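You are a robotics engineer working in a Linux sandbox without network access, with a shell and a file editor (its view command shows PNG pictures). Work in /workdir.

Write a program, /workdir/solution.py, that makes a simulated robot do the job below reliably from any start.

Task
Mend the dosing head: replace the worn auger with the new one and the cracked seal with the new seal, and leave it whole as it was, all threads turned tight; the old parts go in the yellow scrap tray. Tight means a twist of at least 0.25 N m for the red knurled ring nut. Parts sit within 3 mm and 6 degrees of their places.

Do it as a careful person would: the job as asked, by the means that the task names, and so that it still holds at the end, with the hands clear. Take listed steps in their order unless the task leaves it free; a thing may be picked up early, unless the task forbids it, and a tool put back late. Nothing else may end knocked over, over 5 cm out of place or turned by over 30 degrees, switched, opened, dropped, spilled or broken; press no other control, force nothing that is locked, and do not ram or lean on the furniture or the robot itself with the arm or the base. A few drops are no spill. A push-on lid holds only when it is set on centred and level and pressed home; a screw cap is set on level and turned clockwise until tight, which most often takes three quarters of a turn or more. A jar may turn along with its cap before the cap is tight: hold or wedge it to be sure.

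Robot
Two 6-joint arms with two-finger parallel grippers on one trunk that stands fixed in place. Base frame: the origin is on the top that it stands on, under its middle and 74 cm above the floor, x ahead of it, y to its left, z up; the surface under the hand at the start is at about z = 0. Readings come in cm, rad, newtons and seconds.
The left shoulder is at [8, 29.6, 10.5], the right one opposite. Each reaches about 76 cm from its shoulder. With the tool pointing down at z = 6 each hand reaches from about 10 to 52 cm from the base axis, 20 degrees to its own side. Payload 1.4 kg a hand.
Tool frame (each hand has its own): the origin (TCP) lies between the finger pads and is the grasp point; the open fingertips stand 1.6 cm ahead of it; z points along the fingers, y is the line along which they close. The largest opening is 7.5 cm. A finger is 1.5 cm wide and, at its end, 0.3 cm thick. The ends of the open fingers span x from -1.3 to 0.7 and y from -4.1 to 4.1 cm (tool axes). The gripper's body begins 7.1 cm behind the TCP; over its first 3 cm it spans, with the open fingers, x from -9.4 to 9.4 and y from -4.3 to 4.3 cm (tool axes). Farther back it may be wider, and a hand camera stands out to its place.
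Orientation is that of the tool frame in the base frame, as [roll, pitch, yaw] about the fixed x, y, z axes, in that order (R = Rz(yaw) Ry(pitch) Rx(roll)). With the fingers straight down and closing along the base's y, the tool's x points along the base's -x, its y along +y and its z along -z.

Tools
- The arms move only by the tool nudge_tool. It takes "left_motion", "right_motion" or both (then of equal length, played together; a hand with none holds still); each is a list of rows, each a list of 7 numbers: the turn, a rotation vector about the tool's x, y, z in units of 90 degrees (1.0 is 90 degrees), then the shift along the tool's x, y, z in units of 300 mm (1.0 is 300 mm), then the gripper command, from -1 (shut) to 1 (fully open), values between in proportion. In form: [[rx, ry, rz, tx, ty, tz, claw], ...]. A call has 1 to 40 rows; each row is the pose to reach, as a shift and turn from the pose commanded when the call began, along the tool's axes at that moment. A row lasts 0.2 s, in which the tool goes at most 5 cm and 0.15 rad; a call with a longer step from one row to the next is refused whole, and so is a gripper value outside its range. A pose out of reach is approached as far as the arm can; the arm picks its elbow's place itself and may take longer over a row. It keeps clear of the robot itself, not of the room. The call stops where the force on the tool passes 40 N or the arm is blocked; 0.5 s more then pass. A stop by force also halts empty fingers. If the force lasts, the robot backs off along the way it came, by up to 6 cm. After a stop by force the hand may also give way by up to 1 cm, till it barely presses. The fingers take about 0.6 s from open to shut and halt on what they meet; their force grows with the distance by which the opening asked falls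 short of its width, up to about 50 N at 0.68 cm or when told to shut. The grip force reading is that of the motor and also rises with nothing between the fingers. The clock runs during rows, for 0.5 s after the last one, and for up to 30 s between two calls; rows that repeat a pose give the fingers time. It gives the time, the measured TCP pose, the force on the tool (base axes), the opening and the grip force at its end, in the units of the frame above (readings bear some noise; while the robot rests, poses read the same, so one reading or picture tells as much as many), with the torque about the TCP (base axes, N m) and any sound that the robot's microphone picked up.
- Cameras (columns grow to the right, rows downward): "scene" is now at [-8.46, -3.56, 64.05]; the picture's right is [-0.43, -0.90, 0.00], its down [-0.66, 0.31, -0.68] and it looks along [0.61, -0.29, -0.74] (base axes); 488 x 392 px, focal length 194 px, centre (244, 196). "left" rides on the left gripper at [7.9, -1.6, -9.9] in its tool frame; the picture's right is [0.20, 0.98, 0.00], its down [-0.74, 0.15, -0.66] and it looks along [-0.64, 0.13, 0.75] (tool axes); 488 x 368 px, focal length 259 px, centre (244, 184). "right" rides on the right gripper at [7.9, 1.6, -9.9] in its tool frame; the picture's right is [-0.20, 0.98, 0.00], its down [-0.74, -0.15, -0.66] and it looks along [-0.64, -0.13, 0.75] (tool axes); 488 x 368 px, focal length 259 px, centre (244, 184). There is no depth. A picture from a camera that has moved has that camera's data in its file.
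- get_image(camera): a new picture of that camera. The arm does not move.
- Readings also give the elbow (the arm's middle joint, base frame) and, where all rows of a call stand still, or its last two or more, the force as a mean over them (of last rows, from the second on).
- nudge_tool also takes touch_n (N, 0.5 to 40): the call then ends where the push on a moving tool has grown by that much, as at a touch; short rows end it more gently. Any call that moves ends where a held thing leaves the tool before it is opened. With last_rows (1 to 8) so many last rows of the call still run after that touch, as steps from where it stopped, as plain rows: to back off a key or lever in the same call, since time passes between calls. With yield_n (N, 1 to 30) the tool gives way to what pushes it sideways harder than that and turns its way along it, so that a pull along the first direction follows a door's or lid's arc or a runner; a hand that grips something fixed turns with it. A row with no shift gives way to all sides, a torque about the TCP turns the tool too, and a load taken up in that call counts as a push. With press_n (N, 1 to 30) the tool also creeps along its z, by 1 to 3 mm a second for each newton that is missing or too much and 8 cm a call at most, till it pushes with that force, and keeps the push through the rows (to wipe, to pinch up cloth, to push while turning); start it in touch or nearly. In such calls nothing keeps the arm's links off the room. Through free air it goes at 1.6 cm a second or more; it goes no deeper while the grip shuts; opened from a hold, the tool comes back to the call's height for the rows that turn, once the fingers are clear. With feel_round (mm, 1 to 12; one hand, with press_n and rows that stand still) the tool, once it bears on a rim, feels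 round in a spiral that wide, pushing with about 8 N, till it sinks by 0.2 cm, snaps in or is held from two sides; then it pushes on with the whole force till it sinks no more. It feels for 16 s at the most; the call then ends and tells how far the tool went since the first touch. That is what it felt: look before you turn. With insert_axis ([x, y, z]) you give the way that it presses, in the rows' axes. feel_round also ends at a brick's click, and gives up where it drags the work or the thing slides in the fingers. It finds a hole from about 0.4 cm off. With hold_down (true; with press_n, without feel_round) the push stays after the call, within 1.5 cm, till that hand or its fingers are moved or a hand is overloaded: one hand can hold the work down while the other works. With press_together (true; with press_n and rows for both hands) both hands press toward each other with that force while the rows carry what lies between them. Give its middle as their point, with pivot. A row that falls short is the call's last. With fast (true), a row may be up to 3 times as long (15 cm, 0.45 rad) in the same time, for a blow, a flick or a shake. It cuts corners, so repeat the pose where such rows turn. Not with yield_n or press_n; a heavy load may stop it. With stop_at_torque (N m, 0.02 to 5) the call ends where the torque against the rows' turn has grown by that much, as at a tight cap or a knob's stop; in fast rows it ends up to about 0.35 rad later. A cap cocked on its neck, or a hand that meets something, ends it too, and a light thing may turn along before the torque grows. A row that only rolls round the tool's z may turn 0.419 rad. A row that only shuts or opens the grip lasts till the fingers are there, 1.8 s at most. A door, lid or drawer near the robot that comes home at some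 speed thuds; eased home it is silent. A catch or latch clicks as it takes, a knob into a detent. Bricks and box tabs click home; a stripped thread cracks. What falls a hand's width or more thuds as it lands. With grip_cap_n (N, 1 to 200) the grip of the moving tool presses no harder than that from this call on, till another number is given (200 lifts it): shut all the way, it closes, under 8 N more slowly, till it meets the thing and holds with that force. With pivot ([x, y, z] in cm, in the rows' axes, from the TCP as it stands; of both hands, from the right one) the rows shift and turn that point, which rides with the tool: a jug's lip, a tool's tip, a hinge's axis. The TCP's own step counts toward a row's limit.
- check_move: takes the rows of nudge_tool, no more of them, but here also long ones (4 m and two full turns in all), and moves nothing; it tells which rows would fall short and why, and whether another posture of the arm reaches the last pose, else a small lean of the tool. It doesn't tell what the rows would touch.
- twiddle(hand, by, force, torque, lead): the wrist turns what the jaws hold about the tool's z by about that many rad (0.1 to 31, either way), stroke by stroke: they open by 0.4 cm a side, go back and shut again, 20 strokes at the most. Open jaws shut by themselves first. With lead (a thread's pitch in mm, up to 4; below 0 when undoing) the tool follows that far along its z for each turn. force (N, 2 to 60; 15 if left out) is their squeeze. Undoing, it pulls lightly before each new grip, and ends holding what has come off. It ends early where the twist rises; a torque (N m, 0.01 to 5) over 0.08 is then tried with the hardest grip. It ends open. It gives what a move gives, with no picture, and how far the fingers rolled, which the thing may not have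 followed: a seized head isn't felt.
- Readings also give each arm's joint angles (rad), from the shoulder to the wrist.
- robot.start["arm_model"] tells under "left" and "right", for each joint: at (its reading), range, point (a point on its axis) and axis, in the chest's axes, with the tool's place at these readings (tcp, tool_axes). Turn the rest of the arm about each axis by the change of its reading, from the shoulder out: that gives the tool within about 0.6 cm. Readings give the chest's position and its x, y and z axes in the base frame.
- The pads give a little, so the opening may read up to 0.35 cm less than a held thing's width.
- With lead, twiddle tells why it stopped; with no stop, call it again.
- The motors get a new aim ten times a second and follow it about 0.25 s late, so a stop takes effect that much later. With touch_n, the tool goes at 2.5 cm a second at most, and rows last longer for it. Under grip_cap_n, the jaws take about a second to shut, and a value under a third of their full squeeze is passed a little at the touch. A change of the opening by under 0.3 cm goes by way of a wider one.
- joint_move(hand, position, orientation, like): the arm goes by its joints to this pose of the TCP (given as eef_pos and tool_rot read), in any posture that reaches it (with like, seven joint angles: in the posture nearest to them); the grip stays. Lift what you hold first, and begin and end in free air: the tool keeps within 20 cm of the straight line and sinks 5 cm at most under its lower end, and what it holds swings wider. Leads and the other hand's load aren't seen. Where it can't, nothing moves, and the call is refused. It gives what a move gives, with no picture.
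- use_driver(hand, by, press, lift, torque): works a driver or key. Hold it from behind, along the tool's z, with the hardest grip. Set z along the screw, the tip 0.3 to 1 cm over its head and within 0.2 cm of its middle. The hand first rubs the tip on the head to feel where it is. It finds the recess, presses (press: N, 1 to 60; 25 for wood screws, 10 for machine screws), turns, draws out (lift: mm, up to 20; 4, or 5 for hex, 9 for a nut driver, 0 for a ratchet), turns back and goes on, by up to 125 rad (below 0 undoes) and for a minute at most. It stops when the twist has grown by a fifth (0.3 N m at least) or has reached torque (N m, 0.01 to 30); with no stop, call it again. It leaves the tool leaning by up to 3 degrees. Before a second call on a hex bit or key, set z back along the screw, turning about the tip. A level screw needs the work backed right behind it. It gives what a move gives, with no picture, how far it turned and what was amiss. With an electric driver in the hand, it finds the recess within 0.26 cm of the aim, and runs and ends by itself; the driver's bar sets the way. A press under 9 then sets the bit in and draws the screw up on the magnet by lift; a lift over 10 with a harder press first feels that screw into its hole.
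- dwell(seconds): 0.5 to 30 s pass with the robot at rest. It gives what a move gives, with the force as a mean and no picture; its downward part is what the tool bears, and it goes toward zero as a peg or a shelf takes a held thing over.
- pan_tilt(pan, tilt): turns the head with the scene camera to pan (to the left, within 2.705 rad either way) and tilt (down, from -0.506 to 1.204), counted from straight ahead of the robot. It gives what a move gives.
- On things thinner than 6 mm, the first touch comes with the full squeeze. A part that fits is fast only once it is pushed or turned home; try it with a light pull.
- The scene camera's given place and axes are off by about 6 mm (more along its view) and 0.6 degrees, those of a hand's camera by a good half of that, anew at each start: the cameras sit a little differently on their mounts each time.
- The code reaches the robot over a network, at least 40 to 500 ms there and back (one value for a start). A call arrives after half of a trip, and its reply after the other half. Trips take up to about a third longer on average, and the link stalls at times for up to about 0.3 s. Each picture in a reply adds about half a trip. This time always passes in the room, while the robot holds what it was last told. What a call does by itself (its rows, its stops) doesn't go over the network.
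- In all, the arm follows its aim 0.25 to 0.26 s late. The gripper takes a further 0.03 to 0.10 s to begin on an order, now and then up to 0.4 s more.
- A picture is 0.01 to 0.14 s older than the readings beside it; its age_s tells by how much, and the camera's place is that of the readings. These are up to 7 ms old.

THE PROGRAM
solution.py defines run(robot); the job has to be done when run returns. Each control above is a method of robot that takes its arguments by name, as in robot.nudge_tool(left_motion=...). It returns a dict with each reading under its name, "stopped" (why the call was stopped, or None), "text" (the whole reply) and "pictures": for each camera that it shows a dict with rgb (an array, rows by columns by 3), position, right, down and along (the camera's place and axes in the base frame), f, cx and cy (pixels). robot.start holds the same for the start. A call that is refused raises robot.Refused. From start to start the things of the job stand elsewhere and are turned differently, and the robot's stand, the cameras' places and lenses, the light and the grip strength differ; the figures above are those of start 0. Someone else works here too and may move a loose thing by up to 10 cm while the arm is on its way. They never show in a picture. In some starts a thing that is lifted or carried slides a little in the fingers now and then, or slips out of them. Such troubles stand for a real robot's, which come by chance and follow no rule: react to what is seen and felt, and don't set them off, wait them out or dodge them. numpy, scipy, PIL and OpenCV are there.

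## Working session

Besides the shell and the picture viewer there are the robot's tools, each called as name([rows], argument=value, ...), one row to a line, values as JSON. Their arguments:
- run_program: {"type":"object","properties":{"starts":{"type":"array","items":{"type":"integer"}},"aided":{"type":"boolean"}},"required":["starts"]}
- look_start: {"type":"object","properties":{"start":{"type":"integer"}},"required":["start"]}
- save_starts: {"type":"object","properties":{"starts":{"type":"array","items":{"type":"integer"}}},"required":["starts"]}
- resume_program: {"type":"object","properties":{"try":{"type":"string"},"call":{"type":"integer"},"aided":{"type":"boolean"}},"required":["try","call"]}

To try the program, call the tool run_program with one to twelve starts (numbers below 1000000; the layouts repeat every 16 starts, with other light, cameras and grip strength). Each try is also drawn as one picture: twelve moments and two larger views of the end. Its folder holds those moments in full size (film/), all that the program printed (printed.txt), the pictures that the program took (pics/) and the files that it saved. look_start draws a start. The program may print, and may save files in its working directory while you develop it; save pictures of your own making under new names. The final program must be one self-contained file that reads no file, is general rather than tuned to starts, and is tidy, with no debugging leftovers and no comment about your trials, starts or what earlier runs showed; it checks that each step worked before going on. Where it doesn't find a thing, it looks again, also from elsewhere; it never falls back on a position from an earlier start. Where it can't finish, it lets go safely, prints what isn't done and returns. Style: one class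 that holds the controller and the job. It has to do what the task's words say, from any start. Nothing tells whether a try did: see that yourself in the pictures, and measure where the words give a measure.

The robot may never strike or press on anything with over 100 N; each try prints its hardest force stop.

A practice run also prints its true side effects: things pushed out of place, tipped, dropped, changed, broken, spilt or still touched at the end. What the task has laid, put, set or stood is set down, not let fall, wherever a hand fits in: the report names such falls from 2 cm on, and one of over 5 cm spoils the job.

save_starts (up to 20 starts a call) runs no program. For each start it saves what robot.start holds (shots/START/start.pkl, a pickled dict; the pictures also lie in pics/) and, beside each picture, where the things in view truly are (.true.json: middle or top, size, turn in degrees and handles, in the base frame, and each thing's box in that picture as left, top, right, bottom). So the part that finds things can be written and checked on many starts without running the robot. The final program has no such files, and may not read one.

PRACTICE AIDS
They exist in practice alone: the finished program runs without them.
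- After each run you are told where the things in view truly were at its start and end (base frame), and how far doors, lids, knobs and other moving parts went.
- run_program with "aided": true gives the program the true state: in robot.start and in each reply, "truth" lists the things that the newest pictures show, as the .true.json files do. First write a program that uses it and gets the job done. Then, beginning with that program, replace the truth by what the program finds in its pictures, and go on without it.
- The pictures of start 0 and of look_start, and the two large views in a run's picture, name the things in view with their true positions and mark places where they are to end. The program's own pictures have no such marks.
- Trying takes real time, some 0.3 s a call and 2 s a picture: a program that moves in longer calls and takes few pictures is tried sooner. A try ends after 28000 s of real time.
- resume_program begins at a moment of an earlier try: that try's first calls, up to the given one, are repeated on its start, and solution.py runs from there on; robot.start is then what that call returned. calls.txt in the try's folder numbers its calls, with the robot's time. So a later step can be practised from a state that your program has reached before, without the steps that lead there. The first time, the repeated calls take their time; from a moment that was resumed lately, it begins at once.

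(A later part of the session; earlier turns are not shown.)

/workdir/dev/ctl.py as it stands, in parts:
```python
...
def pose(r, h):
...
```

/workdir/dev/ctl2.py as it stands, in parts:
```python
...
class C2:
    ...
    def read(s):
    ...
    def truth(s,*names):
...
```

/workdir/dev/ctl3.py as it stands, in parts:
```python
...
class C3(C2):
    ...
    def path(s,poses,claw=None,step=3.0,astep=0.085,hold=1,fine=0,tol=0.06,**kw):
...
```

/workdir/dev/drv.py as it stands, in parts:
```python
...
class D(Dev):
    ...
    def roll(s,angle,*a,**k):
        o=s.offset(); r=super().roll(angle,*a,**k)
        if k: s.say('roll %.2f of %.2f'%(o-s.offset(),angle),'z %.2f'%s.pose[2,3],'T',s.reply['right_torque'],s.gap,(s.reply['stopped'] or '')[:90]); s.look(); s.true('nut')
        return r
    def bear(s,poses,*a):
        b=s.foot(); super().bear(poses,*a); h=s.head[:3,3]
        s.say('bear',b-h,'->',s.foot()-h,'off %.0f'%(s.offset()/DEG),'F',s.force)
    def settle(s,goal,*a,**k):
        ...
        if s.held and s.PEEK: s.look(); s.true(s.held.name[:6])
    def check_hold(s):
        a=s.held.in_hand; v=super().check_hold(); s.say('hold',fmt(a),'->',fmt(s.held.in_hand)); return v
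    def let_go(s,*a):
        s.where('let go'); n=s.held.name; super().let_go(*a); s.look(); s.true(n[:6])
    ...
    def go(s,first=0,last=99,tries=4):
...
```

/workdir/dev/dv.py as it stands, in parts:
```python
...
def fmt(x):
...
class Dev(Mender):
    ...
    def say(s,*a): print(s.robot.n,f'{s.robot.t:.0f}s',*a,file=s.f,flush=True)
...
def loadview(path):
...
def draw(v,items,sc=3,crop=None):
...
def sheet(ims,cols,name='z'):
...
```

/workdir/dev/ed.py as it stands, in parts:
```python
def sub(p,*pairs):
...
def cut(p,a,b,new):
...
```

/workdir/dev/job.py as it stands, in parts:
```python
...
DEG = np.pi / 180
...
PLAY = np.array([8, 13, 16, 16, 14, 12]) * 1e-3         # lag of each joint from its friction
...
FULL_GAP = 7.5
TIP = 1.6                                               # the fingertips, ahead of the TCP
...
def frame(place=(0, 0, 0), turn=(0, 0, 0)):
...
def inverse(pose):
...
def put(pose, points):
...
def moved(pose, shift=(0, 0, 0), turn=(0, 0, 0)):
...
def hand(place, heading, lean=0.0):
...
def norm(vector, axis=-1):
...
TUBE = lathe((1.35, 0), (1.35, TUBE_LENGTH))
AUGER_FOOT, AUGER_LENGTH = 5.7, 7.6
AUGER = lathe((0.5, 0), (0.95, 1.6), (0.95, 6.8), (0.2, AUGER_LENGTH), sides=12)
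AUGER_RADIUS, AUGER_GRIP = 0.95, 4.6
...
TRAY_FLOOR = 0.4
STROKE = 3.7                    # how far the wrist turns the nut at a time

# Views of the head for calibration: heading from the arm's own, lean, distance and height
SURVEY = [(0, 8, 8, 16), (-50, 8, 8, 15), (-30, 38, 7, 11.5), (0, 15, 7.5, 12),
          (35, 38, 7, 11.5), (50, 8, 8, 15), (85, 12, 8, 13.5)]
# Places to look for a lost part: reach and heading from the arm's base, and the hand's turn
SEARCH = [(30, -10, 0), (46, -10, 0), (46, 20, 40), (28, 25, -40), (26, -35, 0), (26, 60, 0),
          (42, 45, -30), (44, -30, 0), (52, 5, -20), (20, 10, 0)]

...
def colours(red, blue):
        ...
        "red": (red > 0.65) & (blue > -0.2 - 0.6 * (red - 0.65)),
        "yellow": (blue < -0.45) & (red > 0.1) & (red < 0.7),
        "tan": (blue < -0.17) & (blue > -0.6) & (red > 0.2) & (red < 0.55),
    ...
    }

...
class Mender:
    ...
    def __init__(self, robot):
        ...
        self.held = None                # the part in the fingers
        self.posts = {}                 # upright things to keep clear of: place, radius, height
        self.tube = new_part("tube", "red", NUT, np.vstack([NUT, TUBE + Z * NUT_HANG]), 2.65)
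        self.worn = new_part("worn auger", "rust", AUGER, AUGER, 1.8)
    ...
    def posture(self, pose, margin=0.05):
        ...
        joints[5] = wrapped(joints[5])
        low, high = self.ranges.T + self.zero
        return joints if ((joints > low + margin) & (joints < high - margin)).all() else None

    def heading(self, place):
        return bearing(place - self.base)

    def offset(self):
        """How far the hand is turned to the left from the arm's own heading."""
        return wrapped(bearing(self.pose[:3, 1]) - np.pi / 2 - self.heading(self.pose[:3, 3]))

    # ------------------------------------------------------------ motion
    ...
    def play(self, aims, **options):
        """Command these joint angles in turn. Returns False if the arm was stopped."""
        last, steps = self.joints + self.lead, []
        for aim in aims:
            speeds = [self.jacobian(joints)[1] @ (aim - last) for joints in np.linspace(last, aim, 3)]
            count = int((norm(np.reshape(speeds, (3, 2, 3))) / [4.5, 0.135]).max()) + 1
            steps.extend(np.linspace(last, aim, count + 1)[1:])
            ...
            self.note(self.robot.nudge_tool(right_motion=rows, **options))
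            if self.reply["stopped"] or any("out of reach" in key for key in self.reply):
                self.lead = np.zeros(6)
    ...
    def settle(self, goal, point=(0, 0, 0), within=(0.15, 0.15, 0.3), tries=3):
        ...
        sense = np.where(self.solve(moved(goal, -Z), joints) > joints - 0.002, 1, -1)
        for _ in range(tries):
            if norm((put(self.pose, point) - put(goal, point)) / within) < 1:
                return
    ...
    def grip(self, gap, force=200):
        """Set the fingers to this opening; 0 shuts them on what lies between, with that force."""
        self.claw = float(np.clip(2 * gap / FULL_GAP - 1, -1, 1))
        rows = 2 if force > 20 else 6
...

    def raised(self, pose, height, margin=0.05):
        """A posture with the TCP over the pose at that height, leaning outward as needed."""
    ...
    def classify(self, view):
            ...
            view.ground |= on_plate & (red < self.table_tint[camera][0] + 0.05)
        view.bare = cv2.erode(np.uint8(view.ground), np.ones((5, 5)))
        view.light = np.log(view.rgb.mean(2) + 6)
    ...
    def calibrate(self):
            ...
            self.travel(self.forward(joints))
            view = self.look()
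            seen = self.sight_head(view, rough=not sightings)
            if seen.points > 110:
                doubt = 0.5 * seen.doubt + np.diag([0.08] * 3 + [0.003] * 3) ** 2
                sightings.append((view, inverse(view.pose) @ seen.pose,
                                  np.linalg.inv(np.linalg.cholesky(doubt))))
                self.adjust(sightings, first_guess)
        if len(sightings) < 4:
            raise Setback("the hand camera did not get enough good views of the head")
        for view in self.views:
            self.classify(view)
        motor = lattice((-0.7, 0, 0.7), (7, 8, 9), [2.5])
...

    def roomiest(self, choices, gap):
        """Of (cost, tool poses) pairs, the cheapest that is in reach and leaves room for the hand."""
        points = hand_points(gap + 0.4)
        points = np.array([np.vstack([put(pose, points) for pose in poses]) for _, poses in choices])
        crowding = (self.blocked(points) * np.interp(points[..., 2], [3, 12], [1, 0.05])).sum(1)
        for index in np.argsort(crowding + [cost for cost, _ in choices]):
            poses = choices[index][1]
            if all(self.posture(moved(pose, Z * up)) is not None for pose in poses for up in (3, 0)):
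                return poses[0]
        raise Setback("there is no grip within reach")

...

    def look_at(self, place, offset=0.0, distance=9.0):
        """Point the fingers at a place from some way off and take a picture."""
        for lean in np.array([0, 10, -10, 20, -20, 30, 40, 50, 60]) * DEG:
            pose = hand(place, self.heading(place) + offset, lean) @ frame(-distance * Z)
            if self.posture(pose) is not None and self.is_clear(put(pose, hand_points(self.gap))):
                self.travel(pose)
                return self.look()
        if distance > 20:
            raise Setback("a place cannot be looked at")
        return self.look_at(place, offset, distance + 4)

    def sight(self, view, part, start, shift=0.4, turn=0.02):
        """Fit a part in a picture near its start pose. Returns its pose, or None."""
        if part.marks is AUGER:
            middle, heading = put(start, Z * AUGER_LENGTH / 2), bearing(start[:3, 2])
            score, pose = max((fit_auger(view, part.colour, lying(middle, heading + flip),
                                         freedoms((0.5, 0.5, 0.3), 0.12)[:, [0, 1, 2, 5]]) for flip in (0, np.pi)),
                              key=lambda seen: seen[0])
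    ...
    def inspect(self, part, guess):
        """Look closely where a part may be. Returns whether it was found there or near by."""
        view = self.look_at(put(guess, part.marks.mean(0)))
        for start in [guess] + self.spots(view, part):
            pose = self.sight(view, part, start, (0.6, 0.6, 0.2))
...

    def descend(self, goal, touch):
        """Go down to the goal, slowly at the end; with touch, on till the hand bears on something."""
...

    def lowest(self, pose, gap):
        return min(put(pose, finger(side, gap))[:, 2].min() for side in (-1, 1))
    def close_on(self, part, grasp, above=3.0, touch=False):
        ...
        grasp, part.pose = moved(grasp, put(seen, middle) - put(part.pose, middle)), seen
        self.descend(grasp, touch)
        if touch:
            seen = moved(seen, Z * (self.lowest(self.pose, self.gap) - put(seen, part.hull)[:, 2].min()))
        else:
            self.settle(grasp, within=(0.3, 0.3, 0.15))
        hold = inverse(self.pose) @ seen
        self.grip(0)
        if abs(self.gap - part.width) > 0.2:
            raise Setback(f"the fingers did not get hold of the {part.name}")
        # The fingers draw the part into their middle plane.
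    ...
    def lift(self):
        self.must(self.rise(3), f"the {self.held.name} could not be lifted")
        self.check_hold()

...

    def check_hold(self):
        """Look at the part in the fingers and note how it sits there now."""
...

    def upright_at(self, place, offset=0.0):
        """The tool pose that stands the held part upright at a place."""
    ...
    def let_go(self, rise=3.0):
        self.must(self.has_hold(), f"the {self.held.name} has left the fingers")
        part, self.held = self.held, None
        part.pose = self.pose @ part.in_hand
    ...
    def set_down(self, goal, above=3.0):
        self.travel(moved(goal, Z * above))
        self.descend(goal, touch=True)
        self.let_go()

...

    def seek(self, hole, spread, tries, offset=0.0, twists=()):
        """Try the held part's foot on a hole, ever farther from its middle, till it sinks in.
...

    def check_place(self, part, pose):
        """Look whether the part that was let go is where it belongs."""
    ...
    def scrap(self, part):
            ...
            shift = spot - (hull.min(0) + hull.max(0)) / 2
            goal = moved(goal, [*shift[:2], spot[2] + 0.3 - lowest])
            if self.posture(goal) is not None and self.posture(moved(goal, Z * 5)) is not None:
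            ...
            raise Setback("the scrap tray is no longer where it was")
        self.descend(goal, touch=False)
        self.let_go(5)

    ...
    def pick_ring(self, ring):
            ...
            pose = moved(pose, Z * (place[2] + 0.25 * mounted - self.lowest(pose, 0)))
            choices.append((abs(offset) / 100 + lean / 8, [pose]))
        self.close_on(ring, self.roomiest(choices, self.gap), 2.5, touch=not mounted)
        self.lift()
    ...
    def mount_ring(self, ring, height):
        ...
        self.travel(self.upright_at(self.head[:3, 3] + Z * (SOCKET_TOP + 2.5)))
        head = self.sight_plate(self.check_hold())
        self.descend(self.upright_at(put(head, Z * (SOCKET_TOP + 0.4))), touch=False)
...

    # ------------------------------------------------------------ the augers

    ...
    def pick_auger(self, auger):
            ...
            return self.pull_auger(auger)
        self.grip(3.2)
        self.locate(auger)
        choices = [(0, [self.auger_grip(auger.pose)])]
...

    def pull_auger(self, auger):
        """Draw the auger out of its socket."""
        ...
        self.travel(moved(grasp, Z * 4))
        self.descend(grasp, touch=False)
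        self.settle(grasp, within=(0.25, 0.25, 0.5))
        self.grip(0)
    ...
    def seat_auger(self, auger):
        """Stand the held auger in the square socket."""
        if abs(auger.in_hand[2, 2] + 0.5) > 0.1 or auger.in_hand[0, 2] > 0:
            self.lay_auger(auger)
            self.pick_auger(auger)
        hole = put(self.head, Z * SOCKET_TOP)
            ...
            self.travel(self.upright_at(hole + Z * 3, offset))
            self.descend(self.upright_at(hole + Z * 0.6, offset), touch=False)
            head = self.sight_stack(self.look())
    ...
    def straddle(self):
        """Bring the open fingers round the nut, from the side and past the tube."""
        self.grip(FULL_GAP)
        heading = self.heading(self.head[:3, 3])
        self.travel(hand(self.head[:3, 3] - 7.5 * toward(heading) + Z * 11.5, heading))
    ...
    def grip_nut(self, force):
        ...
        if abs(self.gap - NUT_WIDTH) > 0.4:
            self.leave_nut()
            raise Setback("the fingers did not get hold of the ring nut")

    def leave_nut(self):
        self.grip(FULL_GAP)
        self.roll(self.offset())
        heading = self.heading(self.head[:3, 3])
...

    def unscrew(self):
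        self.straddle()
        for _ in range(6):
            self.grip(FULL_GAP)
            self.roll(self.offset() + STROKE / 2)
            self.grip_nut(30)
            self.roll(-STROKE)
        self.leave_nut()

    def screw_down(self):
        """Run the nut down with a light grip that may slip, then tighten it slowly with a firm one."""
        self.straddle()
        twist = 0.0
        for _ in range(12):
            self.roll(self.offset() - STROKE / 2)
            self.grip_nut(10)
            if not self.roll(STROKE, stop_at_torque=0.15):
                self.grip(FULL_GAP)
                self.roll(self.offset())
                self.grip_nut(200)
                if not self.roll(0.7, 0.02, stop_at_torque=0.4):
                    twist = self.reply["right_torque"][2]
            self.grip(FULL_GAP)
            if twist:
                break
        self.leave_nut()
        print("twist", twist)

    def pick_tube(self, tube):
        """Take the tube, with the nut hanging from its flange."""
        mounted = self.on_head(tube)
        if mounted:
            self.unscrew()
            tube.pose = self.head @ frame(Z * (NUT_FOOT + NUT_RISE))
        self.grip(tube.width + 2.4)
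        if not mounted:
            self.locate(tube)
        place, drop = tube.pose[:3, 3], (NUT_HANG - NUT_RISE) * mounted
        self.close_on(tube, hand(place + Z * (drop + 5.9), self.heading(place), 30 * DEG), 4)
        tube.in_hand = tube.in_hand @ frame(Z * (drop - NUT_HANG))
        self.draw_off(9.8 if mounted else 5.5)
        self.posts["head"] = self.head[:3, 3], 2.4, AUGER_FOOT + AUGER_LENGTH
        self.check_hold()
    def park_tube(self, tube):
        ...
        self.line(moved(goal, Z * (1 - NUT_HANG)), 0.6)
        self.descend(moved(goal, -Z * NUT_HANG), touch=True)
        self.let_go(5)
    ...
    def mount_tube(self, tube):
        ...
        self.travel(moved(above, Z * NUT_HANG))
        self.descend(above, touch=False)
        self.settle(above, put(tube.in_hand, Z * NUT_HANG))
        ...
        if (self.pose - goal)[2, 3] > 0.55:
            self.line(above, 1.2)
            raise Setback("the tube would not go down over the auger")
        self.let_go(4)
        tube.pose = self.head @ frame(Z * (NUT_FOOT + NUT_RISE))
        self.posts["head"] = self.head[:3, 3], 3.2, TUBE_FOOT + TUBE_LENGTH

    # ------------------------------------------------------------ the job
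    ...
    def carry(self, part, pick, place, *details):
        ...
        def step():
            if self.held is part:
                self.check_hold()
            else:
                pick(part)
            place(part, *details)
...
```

View /workdir/pics/z.png

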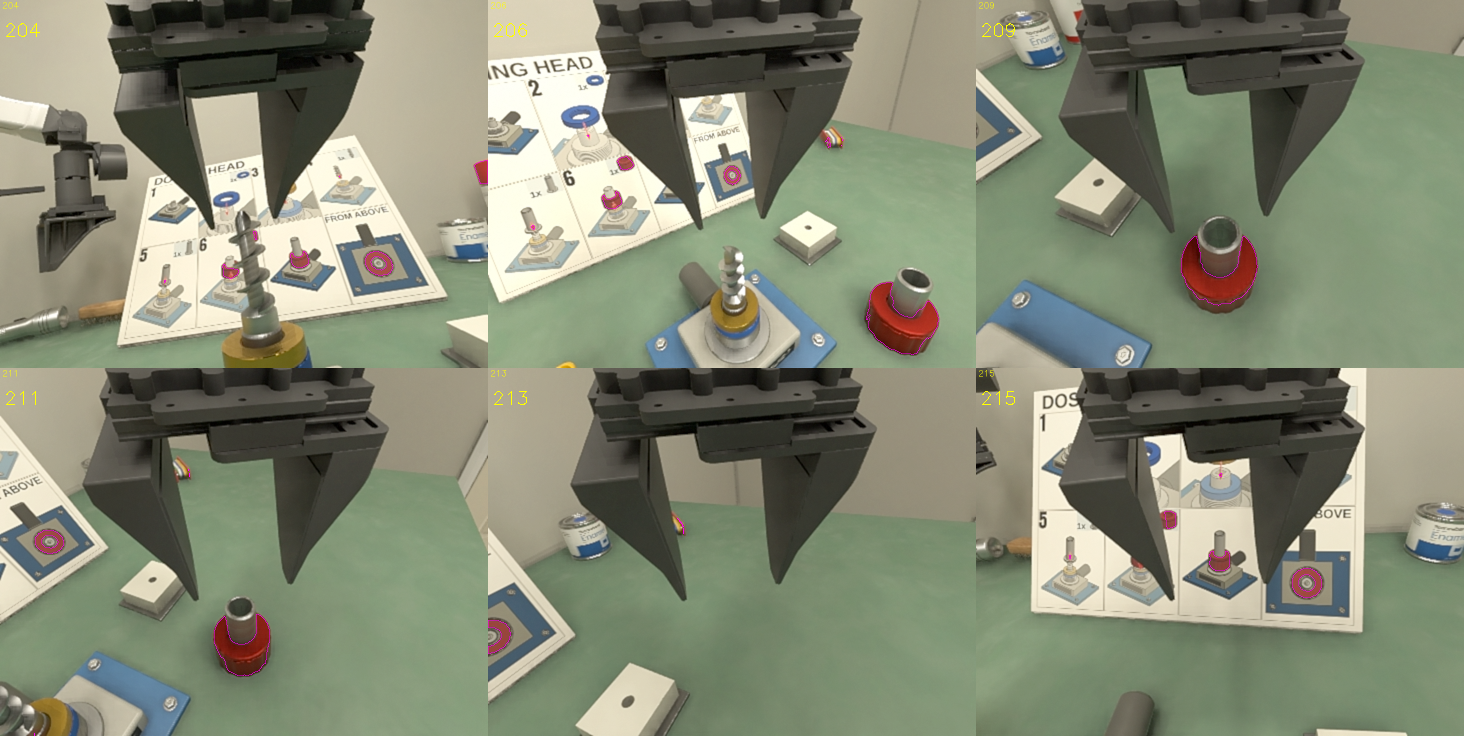

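```bash
cd /workdir/dev; cat > q.py <<'E'
from dv import *
ims=[]
for f in ['033_start35/view209','033_start35/view211']:
    m,v=loadview(f'/workdir/runs/{f}.pkl'); p=m.tube
    print(fmt(p.pose),[(k,t['centre']) for k,t in v.truth.items() if 'nut' in k or 'tube' in k])
    mask=v.masks['red']&v.open
    it=[([NUT],p.pose,(0,255,255))]
    for st in [p.pose]+m.spots(v,p):
        s=fit(v,[([NUT],mask,~mask&v.open)],st,freedoms((0.6,0.6,0.2),(0.02,0.02,0)),(12,6,3,2,2)); print(fmt(st),fmt(s)); it.append(([NUT],s.pose,(0,255,0)))
    ims.append(draw(v,it,5,(p.pose[:3,3]+Z*2,70)))
sheet(ims,2)
E
python q.py; grep -E '^(60[1-9]|61[0-9]|62[0-4]) ' ../runs/033_start34/moves.txt | cut -c1-210
```

```text
<38.00 -36.01 0.00|z 0.00 0.00 1.00|x@0> [('dosing tube', [37.4, -36.0, 3.6]), ('red knurled ring nut', [37.4, -35.9, 1.7])]
<38.00 -36.01 0.00|z 0.00 0.00 1.00|x@0> {pose=<38.14 -36.37 -0.06|z -0.01 0.00 1.00|x@0> points=28 share=0.23}
<37.10 -35.94 -0.00|z 0.00 0.00 1.00|x@0> {pose=<38.11 -36.37 -0.07|z -0.01 0.01 1.00|x@0> points=24 share=0.19}
<38.00 -36.01 0.00|z 0.00 0.00 1.00|x@0> [('dosing tube', [37.4, -36.0, 3.6]), ('red knurled ring nut', [37.4, -35.9, 1.7])]
<38.00 -36.01 0.00|z 0.00 0.00 1.00|x@0> {pose=<37.62 -35.78 0.03|z 0.00 0.00 1.00|x@-0> points=63 share=0.64}
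<36.88 -35.60 -0.00|z 0.00 0.00 1.00|x@0> {pose=<37.60 -35.77 0.06|z 0.00 0.00 1.00|x@-0> points=66 share=0.67}
601 nudge_tool 1002s [35.08, -19.47, 18.02] [3.142, 0.599, -2.758] F [-1.81, -0.01, -1.62] T [-0.01, -0.03, -0.03] gap 7.48 0.0 
602 nudge_tool 1005s [26.88, -22.56, 11.2] [3.133, 0.033, -2.742] F [0.14, -0.28, 0.68] T [0.0, 0.04, 0.02] gap 7.48 0.1 
603 nudge_tool 1007s [33.56, -19.91, 11.43] [3.126, 0.03, -2.749] F [-2.1, -1.3, -1.9] T [0.02, -0.05, -0.01] gap 7.48 0.0 
605 nudge_tool 1010s [33.72, -19.87, 7.81] [3.133, 0.025, -2.752] F [0.6, -0.8, 1.0] T [0.0, 0.05, 0.03] gap 7.48 0.1 
606 nudge_tool 1012s [33.26, -20.03, 7.56] [3.131, 0.01, -2.747] F [1.4, 0.4, 2.4] T [-0.02, 0.01, 0.02] gap 7.48 0.1 
607 nudge_tool 1014s [33.38, -20.01, 7.75] [3.124, 0.023, -2.754] F [0.5, 0.4, 1.2] T [0.01, 0.05, -0.01] gap 7.48 0.0 
608 nudge_tool 1014s [33.35, -20.03, 7.77] [3.122, 0.021, -2.754] F [-1.5, 0.0, -1.1] T [-0.03, 0.0, -0.02] gap 7.48 0.2 
609 nudge_tool 1016s [33.46, -20.34, 7.68] [-3.135, 0.005, -0.944] F [1.7, 0.1, 1.1] T [0.0, -0.04, -0.04] gap 7.48 0.0 
610 nudge_tool 1018s [33.96, -20.01, 7.67] [-3.114, 0.004, -0.921] F [1.87, 0.34, 0.8] T [0.01, 0.03, -0.01] gap 5.67 20.8 
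611 nudge_tool 1021s [33.01, -19.6, 7.67] [3.119, -0.021, 2.511] F [-1.9, 0.2, 0.4] T [-0.21, 0.16, -0.04] gap 5.66 9.4 stopped in row 9 (right hand): the torque grew by the amount asked; the commanded pose is 
613 nudge_tool 1023s [33.08, -19.68, 7.79] [3.108, -0.014, 2.637] F [-1.36, -0.26, -0.68] T [0.09, -0.01, -0.05] gap 7.51 0.0 
614 nudge_tool 1024s [32.87, -19.81, 7.71] [3.108, 0.011, -2.751] F [-2.9, -1.5, -1.6] T [0.05, -0.02, 0.0] gap 7.51 0.1 
615 nudge_tool 1026s [33.0, -20.13, 7.7] [3.12, 0.011, -2.7] F [-2.3, -1.0, 0.3] T [-0.18, -0.14, -0.07] gap 5.69 51.7 
616 nudge_tool 1034s [33.0, -19.91, 7.71] [3.121, -0.025, 2.934] F [1.2, -0.2, 2.2] T [0.32, -0.26, 0.07] gap 5.69 51.8 
618 nudge_tool 1035s [32.95, -20.08, 7.69] [3.119, -0.024, 2.988] F [0.1, -0.4, -1.2] T [0.01, 0.02, -0.06] gap 7.51 0.1 
619 nudge_tool 1037s [33.6, -20.46, 7.65] [-3.133, 0.013, -0.927] F [1.5, 0.8, 1.0] T [-0.02, -0.04, -0.04] gap 7.51 0.0 
620 nudge_tool 1039s [33.91, -20.25, 7.66] [-3.13, 0.011, -0.852] F [1.7, 0.61, 0.69] T [-0.08, 0.08, -0.05] gap 6.19 0.0 
621 nudge_tool 1040s [34.17, -20.01, 7.65] [-3.124, 0.009, -0.787] F [1.7, 1.6, 1.2] T [0.04, -0.06, -0.03] gap 7.5 0.2 
622 nudge_tool 1042s [33.57, -20.29, 7.68] [3.13, 0.014, -2.712] F [-2.9, -1.4, -0.7] T [0.0, -0.02, 0.03] gap 7.5 0.1 
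623 nudge_tool 1044s [33.53, -20.55, 10.93] [3.128, -0.004, -2.649] F [0.4, 0.7, -1.8] T [0.0, -0.04, -0.04] gap 7.5 0.1 
624 nudge_tool 1046s [26.84, -23.05, 11.04] [3.13, 0.016, -2.653] F [2.2, 0.5, 0.3] T [-0.04, -0.01, 0.04] gap 7.5 0.0 
```

View /workdir/pics/z.png

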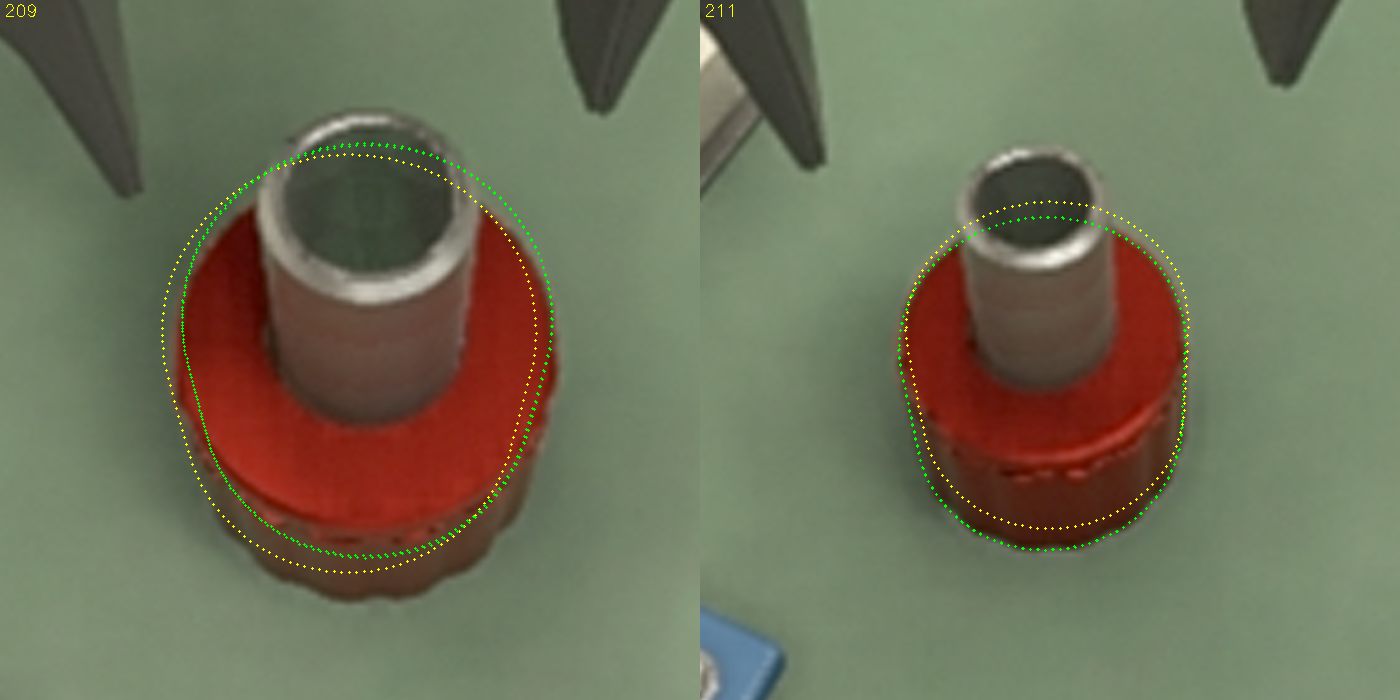

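```bash
cd /workdir/dev; cat > q.py <<'E'
from dv import *
import glob
n=0
for f in sorted(glob.glob('/workdir/runs/033_start3[4579]/view*.pkl')):
    d=pickle.load(open(f,'rb'))
    p=d['tube']
    if p.pose is None or d['held'] is not None or p.pose[2,3]>1 or d['camera']!='right': continue
    v=d['view']; u=project(v,p.pose[:3,3]+Z*2)
    if not(80<u[0]<410 and 60<u[1]<230) or norm(v.pose[:3,3]-p.pose[:3,3])>36: continue
    m,v=loadview(f); red,blue=tints(v.rgb); red=red-m.table_tint['right'][0]; blue=blue-m.table_tint['right'][1]
    out=[]
    for mask in (v.masks['red'], (red>0.45)&(blue>-0.2-0.6*np.maximum(red-0.65,0)), (red>0.35)&(blue>-0.25-0.6*np.maximum(red-0.65,0))):
        mask=mask&v.open
        s=fit(v,[([NUT],mask,~mask&v.open)],p.pose,freedoms((0.6,0.6,0.2),(0.02,0.02,0)),(12,6,3,2,2)); out.append(f'{(s.pose-p.pose)[:3,3]} {s.points} {s.share:.2f}')
    n+=1
    if n%2: print(f[18:-4],'%.0f'%(np.degrees(np.arccos((v.pose[2,3]-2)/norm(v.pose[:3,3]-p.pose[:3,3]-2*Z)))),*out,sep=' | ')
E
python q.py | head -40
```

```text
start34/view535 | 24 | [ 0.31 -0.46 -0.08] 24 0.19 | [-0.2   0.16  0.29] 93 0.69 | [-0.21  0.15  0.29] 98 0.73
start35/view080 | 38 | [-0.39 -0.26  0.24] 82 0.71 | [-0.41 -0.24  0.28] 89 0.77 | [-0.43 -0.19  0.33] 92 0.79
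start35/view120 | 47 | [-0.32  0.04  0.05] 37 0.36 | [-0.31  0.01  0.04] 37 0.36 | [-0.31 -0.    0.02] 38 0.37
start35/view209 | 23 | [ 0.14 -0.36 -0.06] 28 0.23 | [-0.54 -0.05  0.24] 86 0.67 | [-0.57 -0.07  0.27] 95 0.74
start35/view219 | 40 | [-0.48  0.15 -0.02] 70 0.65 | [-0.49  0.15 -0.01] 78 0.73 | [-0.52  0.15  0.02] 86 0.80
start35/view234 | 33 | [-0.43  0.11  0.01] 65 0.67 | [-0.46  0.12  0.04] 75 0.77 | [-0.47  0.11  0.07] 80 0.82
start35/view255 | 23 | [ 0.15 -0.19 -0.18] 26 0.20 | [-0.43  0.05  0.26] 90 0.68 | [-0.44  0.04  0.27] 96 0.72
start35/view265 | 40 | [-0.47  0.14 -0.03] 69 0.64 | [-0.48  0.14 -0.02] 78 0.72 | [-0.49  0.13 -0.  ] 87 0.81
start35/view280 | 33 | [-0.45  0.1   0.01] 64 0.65 | [-0.46  0.11  0.03] 78 0.80 | [-0.47  0.1   0.05] 81 0.83
start37/view279 | 24 | [ 0.12 -0.06  0.16] 69 0.53 | [ 0.09 -0.07  0.18] 93 0.70 | [ 0.08 -0.05  0.2 ] 99 0.75
start39/view387 | 25 | [-0.26  0.27  0.12] 76 0.58 | [-0.3   0.26  0.16] 91 0.69 | [-0.32  0.28  0.19] 96 0.73
```

```bash
cd /workdir/dev; cp -r ../src ../src_033; cat > e1.py <<'E'
from ed import *
sub('b_pic.py','''        "yellow":''','''        "reddish": (red > 0.38) & (blue > -0.22 - 0.6 * np.maximum(red - 0.65, 0)),
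        "yellow":''')
sub('c_arm.py','new_part("tube", "red",','new_part("tube", "reddish",',
'''        self.posts = {} ''','''        self.tray = None
        self.strokes = 6                # how many more it takes to undo the nut
        self.setbacks = 0               # in the present step
        self.posts = {} ''',
'''        low, high = self.ranges.T + self.zero
        return joints if ((joints > low + margin) & (joints < high - margin)).all() else None
''','''        low, high = self.ranges.T + self.zero
        # Near its full stretch the arm strays from the poses that it is given.
        low[2], high[3] = 0.42, min(high[3], 1.02 + 0.47 * joints[2])
        return joints if ((joints > low + margin) & (joints < high - margin)).all() else None
''',
'''        last, steps = self.joints + self.lead, []
        for aim in aims:
''','''        last, steps = self.joints + self.lead, []
        low, high = self.ranges.T + self.zero
        for aim in np.clip(aims, low + 0.01, high - 0.01):
''',
'''self.reply["stopped"] or any("out of reach" in key for key in self.reply):''','''self.reply["stopped"]:''')
cut('c_arm.py','''        self.claw = float(''','''    def raised''','''        if (abs(self.lead) > PLAY + 0.004).any():
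            self.play([self.joints + np.clip(self.lead, -PLAY, PLAY)])
        self.claw = float(np.clip(2 * gap / FULL_GAP - 1, -1, 1))
        for _ in range(3):
            self.play([self.joints + self.lead] * 2, grip_cap_n=force)
            if gap > 0 or self.reply["right_finger_force"] > min(force, 50) / 2:
                return

''')
sub('c_arm.py','''    def offset(self):
        """How far the hand is turned to the left from the arm's own heading."""
        return wrapped(bearing(self.pose[:3, 1]) - np.pi / 2 - self.heading(self.pose[:3, 3]))
''','''    def offset(self, point=(0, 0, 0)):
        """How far the hand is turned to the left from the arm's heading toward a point of the tool."""
        return wrapped(bearing(self.pose[:3, 1]) - np.pi / 2 - self.heading(put(self.pose, point)))
''')

sub('d_see.py','''        view.bare = ''','''        view.bare = ''')
sub('e_find.py','''    def roomiest(self, choices, gap):
        """Of (cost, tool poses) pairs, the cheapest that is in reach and leaves room for the hand."""
        points = hand_points(gap + 0.4)
        points = np.array([np.vstack([put(pose, points) for pose in poses]) for _, poses in choices])
''','''    def roomiest(self, choices):
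        """Of (cost, opening, tool poses) choices, the cheapest that is in reach and leaves room for the hand.

        Returns its opening and its first pose.
        """
        points = np.array([np.vstack([put(pose, hand_points(gap + 0.4)) for pose in poses])
                           for _, gap, poses in choices])
''','''[cost for cost, _ in choices]):
            poses = choices[index][1]
''','''[choice[0] for choice in choices]):
            _, gap, poses = choices[index]
''','''                return poses[0]
''','''                return gap, poses[0]
''',
'''            middle, heading = put(start, Z * AUGER_LENGTH / 2), bearing(start[:3, 2])
''','''            middle, heading = put(start, Z * AUGER_LENGTH / 2), bearing(start[:3, 2])
            middle[2] = self.fixed_height(middle) + AUGER_RADIUS + 0.15
''','freedoms((0.5, 0.5, 0.3), 0.12)','freedoms((0.5, 0.5, 0.15), 0.12)',
'''        view = self.look_at(put(guess, part.marks.mean(0)))
''','''        view = self.look_at(put(guess, part.marks.mean(0)), (0, 35, -35)[self.setbacks % 3] * DEG)
''')
cut('e_find.py','''    def look_at(''','''    def sight(''','''    def look_at(self, place, offset=0.0, distance=9.0):
        """Point the fingers at a place from some way off and take a picture."""
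        for farther, turn, lean in lattice((0, 4, 8, 12), (offset, 0), (0, 10, -10, 20, -20, 30, 40, 50, 60)):
            pose = hand(place, self.heading(place) + turn, lean * DEG) @ frame(-Z * (distance + farther))
            if self.posture(pose) is not None and self.is_clear(put(pose, hand_points(self.gap))):
                self.travel(pose)
                break
        return self.look()

''')

cut('f_handle.py','''    def descend(''','''    def lowest(''','''    def way_down(self, goal):
        return [moved(goal, Z * up) for up in (2, 1.2, 0.7, 0.35, 0.15)
                if goal[2, 3] + up < self.pose[2, 3]] + [goal]

    def descend(self, goal):
        self.must(self.through(self.way_down(goal), 1.0), "the hand met something on its way down")

    def touch_down(self, goal, slack):
        """Go down, at the end step by step, till the hand bears on something within slack of the goal."""
        self.through(self.way_down(moved(goal, Z * 0.3)), free=False)
        aim, level = 0.3, (self.pose - goal)[2, 3]
        while level - aim < 0.45 and level > -1.2 and not self.reply["stopped"]:
            aim = min(aim, level) - 0.3
            self.through([moved(goal, Z * (aim + up)) for up in (0.15, 0)], free=False)
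            level = (self.pose - goal)[2, 3]
        self.must(level < slack and not self.reply["stopped"], "the hand met something on its way down")

''')
cut('f_handle.py','''        self.descend(grasp, touch)''','''        hold = inverse(self.pose) @ seen''','''        if touch:
            self.settle(moved(grasp, Z * (above - 1)), Z * TIP, (0.25, 0.25, 0.6))
            self.touch_down(grasp, 0.6)
            seen = moved(seen, Z * (self.lowest(self.pose, self.gap) - put(seen, part.hull)[:, 2].min()))
        else:
            self.descend(grasp)
            self.settle(grasp, within=(0.3, 0.3, 0.15))
''')
cut('f_handle.py','''    def check_hold(''','''    def upright_at(''','''    def check_hold(self, view):
        """Note how the part sits in the fingers now. Returns whether the picture shows it there."""
        part = self.held
        if not self.has_hold():
            raise Setback(f"the {part.name} has left the fingers")
        start = self.pose @ part.in_hand
        if part.marks is AUGER:
            axes = np.c_[np.cross(self.pose[:3, 1], start[:3, 2]), self.pose[:3, 1], start[:3, 2]]
            score, pose = fit_auger(view, part.colour, start, freedoms((0.08, 0.08, 0.4), 0.02, axes)[:, :4])
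            seen = score > 0.35
        else:
            mask = view.masks[part.colour]
            best = fit(view, [([part.marks], mask, ~mask & view.open)], start,
                       freedoms((0.5, 0.03, 0.01), 0.003, self.pose[:3, :3]), (14, 8, 4, 2, 2))
            seen, pose = best.points > 20, best.pose
        if seen:
            part.in_hand = inverse(self.pose) @ pose
        return seen

''')
sub('f_handle.py','''could not be lifted")
        self.check_hold()''','''could not be lifted")
        self.check_hold(self.look())''',
'''        self.must(self.has_hold(), f"the {self.held.name} has left the fingers")
''','''        if not self.has_hold():
            raise Setback(f"the {self.held.name} has left the fingers")
''',
'''        self.descend(goal, touch=True)
        self.let_go()''','''        self.touch_down(goal, 2.5)
        self.let_go()''',
'''        self.descend(goal, touch=False)
        self.let_go(5)''','''        self.touch_down(goal, 2.5)
        self.let_go(5)''','spot[2] + 0.3 - lowest','spot[2] - lowest')
cut('f_handle.py','''    def seek(''','''    def check_place(''','''    def stir(self, middle, radius, offset):
        """Bear on the held part's foot and take it once round a small circle, turning the hand to that offset."""
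        turns = np.linspace(self.offset(self.held.in_hand[:3, 3]), offset, 9)
        steps = np.vstack([radius * toward_all(np.arange(8) * np.pi / 4), np.zeros(3)])
        self.bear([self.upright_at(middle + step, turn) for step, turn in zip(steps, turns)])

    def seek(self, hole, steps, radius, offset=0.0, twists=(0,)):
        """Try the held part's foot at these steps from a hole, till it sinks in. Returns whether it did.

        The steps are counted along the hand's heading and across it. At each, the foot is stirred
        within that radius and turned by these twists.
        """
        for place in put(frame(hole, (self.heading(hole) + offset) * Z), steps):
            if self.foot()[2] < hole[2] + 0.2:
                self.line(self.upright_at(place + Z * 0.9, offset), 0.6)
            self.settle(self.upright_at(place + Z * 0.4, offset), self.held.in_hand[:3, 3], (0.1, 0.1, 0.25))
            self.through([self.upright_at(place + Z * up, offset) for up in (0.25, 0.1, -0.05, -0.15)], free=False)
            for twist in twists:
                middle, level = place, np.inf
                while level - self.foot()[2] > 0.1:
                    level = self.foot()[2]
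                    if level < hole[2] - 0.55:
                        return True
                    self.stir(np.r_[middle[:2], level - 0.1], radius, offset + twist * DEG)
                    middle = self.foot()
            if not self.has_hold():
                raise Setback(f"the {self.held.name} has left the fingers")
        self.rise(2)
        return False

    def push_home(self, height):
        """Slide the held part down till its foot bears at that height, and let it go."""
        for force in (3, 6, 9):
            foot, offset = self.foot(), self.offset(self.held.in_hand[:3, 3])
            levels = np.r_[np.arange(foot[2] - 0.2, height, -0.2), [height] * 3]
            self.bear([self.upright_at(np.r_[foot[:2], level], offset + 0.02 * (-1) ** index)
                       for index, level in enumerate(levels)], force)
            if self.foot()[2] < height + 0.25:
                break
        if self.foot()[2] > height + 0.6:
            self.line(moved(self.pose, Z * 2.5), 0.5)
            return False
        self.let_go()
        return True

''')
sub('f_handle.py','''choices.append((abs(offset) / 100 + lean / 8, [pose]))
        self.close_on(ring, self.roomiest(choices, self.gap), 2.5, touch=not mounted)''',
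'''choices.append((abs(offset) / 100 + lean / 8, self.gap, [pose]))
        self.close_on(ring, self.roomiest(choices)[1], 2.5, touch=not mounted)''')
cut('f_handle.py','''        head = self.sight_plate(self.check_hold())''','''    # ------------------------------------------------------------ the augers''','''        view = self.look()
        if self.check_hold(view):
            head = self.sight_plate(view)
            hole = put(head, Z * SOCKET_TOP)
            self.descend(self.upright_at(hole + Z * 0.4))
            if self.seek(hole, RING_STEPS, 0.08) and self.push_home(head[2, 3] + height):
                return self.check_place(ring, moved(head, Z * height))
        self.park_ring(ring)
        raise Setback(f"the {ring.name} would not go over the spigot")

''')
cut('f_handle.py','''        self.grip(3.2)
''','''    def pull_auger(''','''        self.grip(4.2)
        self.locate(auger)
        choices = [((4.2 - gap) / 2, gap, [self.auger_grip(auger.pose)]) for gap in (4.2, 3.7, 3.2)]
        for along, lean, turn, tilt in lattice((2.1, 3, 3.9, 4.8, 5.7), range(-30, 41, 10), (0, 180),
                                               (-16, -8, 0, 8, 16)):
            cost = 1.5 + abs(along - 3.6) / 4 + abs(lean) / 50 + abs(tilt) / 5
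            choices.append((cost, 3.2, [self.auger_grip(auger.pose, along, lean, turn, tilt)]))
        gap, grasp = self.roomiest(choices)
        self.grip(gap)
        self.close_on(auger, grasp, 3.2, touch=True)
        self.lift()

    def lay_auger(self, auger):
        """Lay the held auger where there is room for a grip that can stand it up."""
        tool, choices = inverse(auger.in_hand), []
        for rank, spot in enumerate(self.free_spots(12)[:60]):
            for offset in range(-120, 121, 30):
                pose = lying(spot + Z * AUGER_RADIUS, self.heading(spot) + offset * DEG)
                choices.append((rank / 60, 4.2, [pose @ tool, self.auger_grip(pose)]))
        self.set_down(self.roomiest(choices)[1])

''')
sub('f_handle.py','''        self.descend(grasp, touch=False)
        self.settle(grasp, within=(0.25''','''        self.descend(grasp)
        self.settle(grasp, within=(0.25''',
'''> 0.1 or auger.in_hand[0, 2] > 0:''','''> 0.1 or auger.in_hand[0, 3] < 3.2:''')
cut('f_handle.py','''            self.descend(self.upright_at(hole + Z * 0.6''','''        self.lay_auger(auger)
        raise''','''            self.descend(self.upright_at(hole + Z * 0.6, offset))
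            head = self.sight_stack(self.look())
            if (self.seek(put(head, Z * SOCKET_TOP), AUGER_STEPS, 0.25, offset, AUGER_TWISTS)
                    and self.push_home(head[2, 3] + AUGER_FOOT)):
                self.posts["head"] = self.head[:3, 3], 2.4, AUGER_FOOT + AUGER_LENGTH
                return
''')
sub('a_parts.py','''STROKE = 3.7                    # how far the wrist turns the nut at a time
''','''STROKE = 3.7                    # how far the wrist turns the nut at a time
TIGHT = 0.55                    # N m: well over the 0.25 asked for, as the wrist's friction adds to it

# Where a part is tried on the spigot, from its middle, and by how many degrees the auger is turned there
RING_STEPS = -0.15 * np.sqrt(np.arange(10))[:, None] * toward_all(2.4 * np.arange(10))
AUGER_STEPS = np.outer((0, -0.3, 0.3), X)
AUGER_TWISTS = (0, -7, -14, -21, 7, 14, 21)
''')

sub('g_job.py','self.descend(grasp, touch=False)','self.descend(grasp)','self.descend(above, touch=False)','self.descend(above)',
'''            self.leave_nut()
            raise''','''            self.grip(FULL_GAP)
            raise''','self.descend(moved(goal, -Z * NUT_HANG), touch=True)','self.touch_down(moved(goal, -Z * NUT_HANG), 1.5)',
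'''        if mounted:
            self.unscrew()
            tube.pose = self.head @ frame(Z * (NUT_FOOT + NUT_RISE))
''','''        if mounted:
            if self.strokes:
                self.unscrew()
            tube.pose = self.head @ frame(Z * (NUT_FOOT + NUT_RISE))
''','''        self.draw_off(9.8 if mounted else 5.5)
''','''        self.strokes = 2                # in case the nut still catches
        self.draw_off(9.8 if mounted else 5.5)
        self.strokes = 0
''','''AUGER_LENGTH
        self.check_hold()''','''AUGER_LENGTH
        self.check_hold(self.look())''',
'''            if self.held is part:
                self.check_hold()
            else:
''','''            if self.held is not part:
''',
'''        self.let_go(4)
        tube.pose = self.head @ frame(Z * (NUT_FOOT + NUT_RISE))
        self.posts["head"] = self.head[:3, 3], 3.2, TUBE_FOOT + TUBE_LENGTH
''','''        self.let_go(4)
        self.posts["head"] = self.head[:3, 3], 3.2, TUBE_FOOT + TUBE_LENGTH
        self.check_place(tube, self.head @ frame(Z * (NUT_FOOT + NUT_RISE)))
''','''            self.line(above, 1.2)
            raise''','''            self.line(above, 1.2)
            self.park_tube(tube)
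            raise''',
'''        for _ in range(tries):
            try:''','''        for self.setbacks in range(tries):
            try:''')
cut('g_job.py','''    def unscrew(''','''    def pick_tube(''','''    def unscrew(self):
        self.straddle()
        while self.strokes:
            self.roll(self.offset() + STROKE / 2)
            self.grip_nut(30)
            turned = self.roll(-STROKE)
            self.strokes -= 1
            self.grip(FULL_GAP)
            if not turned:
                raise Setback("the ring nut did not turn freely")
        self.leave_nut()

    def tighten(self):
        """Turn the nut on in small steps with the hardest grip. Returns whether it bears the twist for tight."""
        self.grip(FULL_GAP)
        self.roll(self.offset())
        self.grip_nut(200)
        for _ in range(20):
            self.roll(0.02)
            if self.reply["right_torque"][2] > TIGHT:
                return True
        return False

    def screw_down(self):
        """Run the nut down with a light grip that may slip, tighten it, and look whether it is down."""
        self.straddle()
        for _ in range(12):
            self.roll(self.offset() - STROKE / 2)
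            self.grip_nut(10)
            tight = not self.roll(STROKE, stop_at_torque=0.15) and self.tighten()
            self.grip(FULL_GAP)
            if tight:
                break
        self.leave_nut()
        if not tight:
            raise Setback("the ring nut did not get tight")
        self.look()

''')
sub('g_job.py','''    def leave_nut(self):
        self.grip(FULL_GAP)
''','''    def leave_nut(self):
''')
E
python e1.py; sh build.sh; python - <<'E'
import re
s=open('/workdir/dev/drv.py').read()
s=s.replace('''    def check_hold(s):
        a=s.held.in_hand; v=super().check_hold(); s.say('hold',fmt(a),'->',fmt(s.held.in_hand)); return v
''','''    def check_hold(s,v):
        a=s.held.in_hand; r=super().check_hold(v); s.say('hold',r,fmt(a),'->',fmt(s.held.in_hand)); return r
    def touch_down(s,goal,slack):
        n=s.robot.n
        try: super().touch_down(goal,slack)
        finally: s.say('touch',s.robot.n-n,(s.pose-goal)[:3,3],'F',s.force,'T',s.reply['right_torque'])
''')
s=s.replace("""        if k: s.say('roll""","""        if abs(angle)==0.02: s.say('fine %.3f'%(o-s.offset()),s.reply['right_torque'])
        if k and not r: s.say('roll""")
s=s.replace("'off %.0f'%(s.offset()/DEG)","'off %.0f'%(s.offset(s.held.in_hand[:3,3])/DEG)")
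s=s.replace("s.say('bear',b-h,'->',s.foot()-h","s.say('bear',b-h,'->',s.foot()-h")
open('/workdir/dev/drv.py','w').write(s)
E
cat > /workdir/solution.py <<'E'
import sys; sys.path.insert(0, '/workdir/dev')
from drv import *
def run(robot):
    m=D(robot); m.PEEK=True; m.go()
E
python -c "import drv"; python -m pyflakes job.py 2>&1 | head
```

```text
python3.13: No module named pyflakes
```

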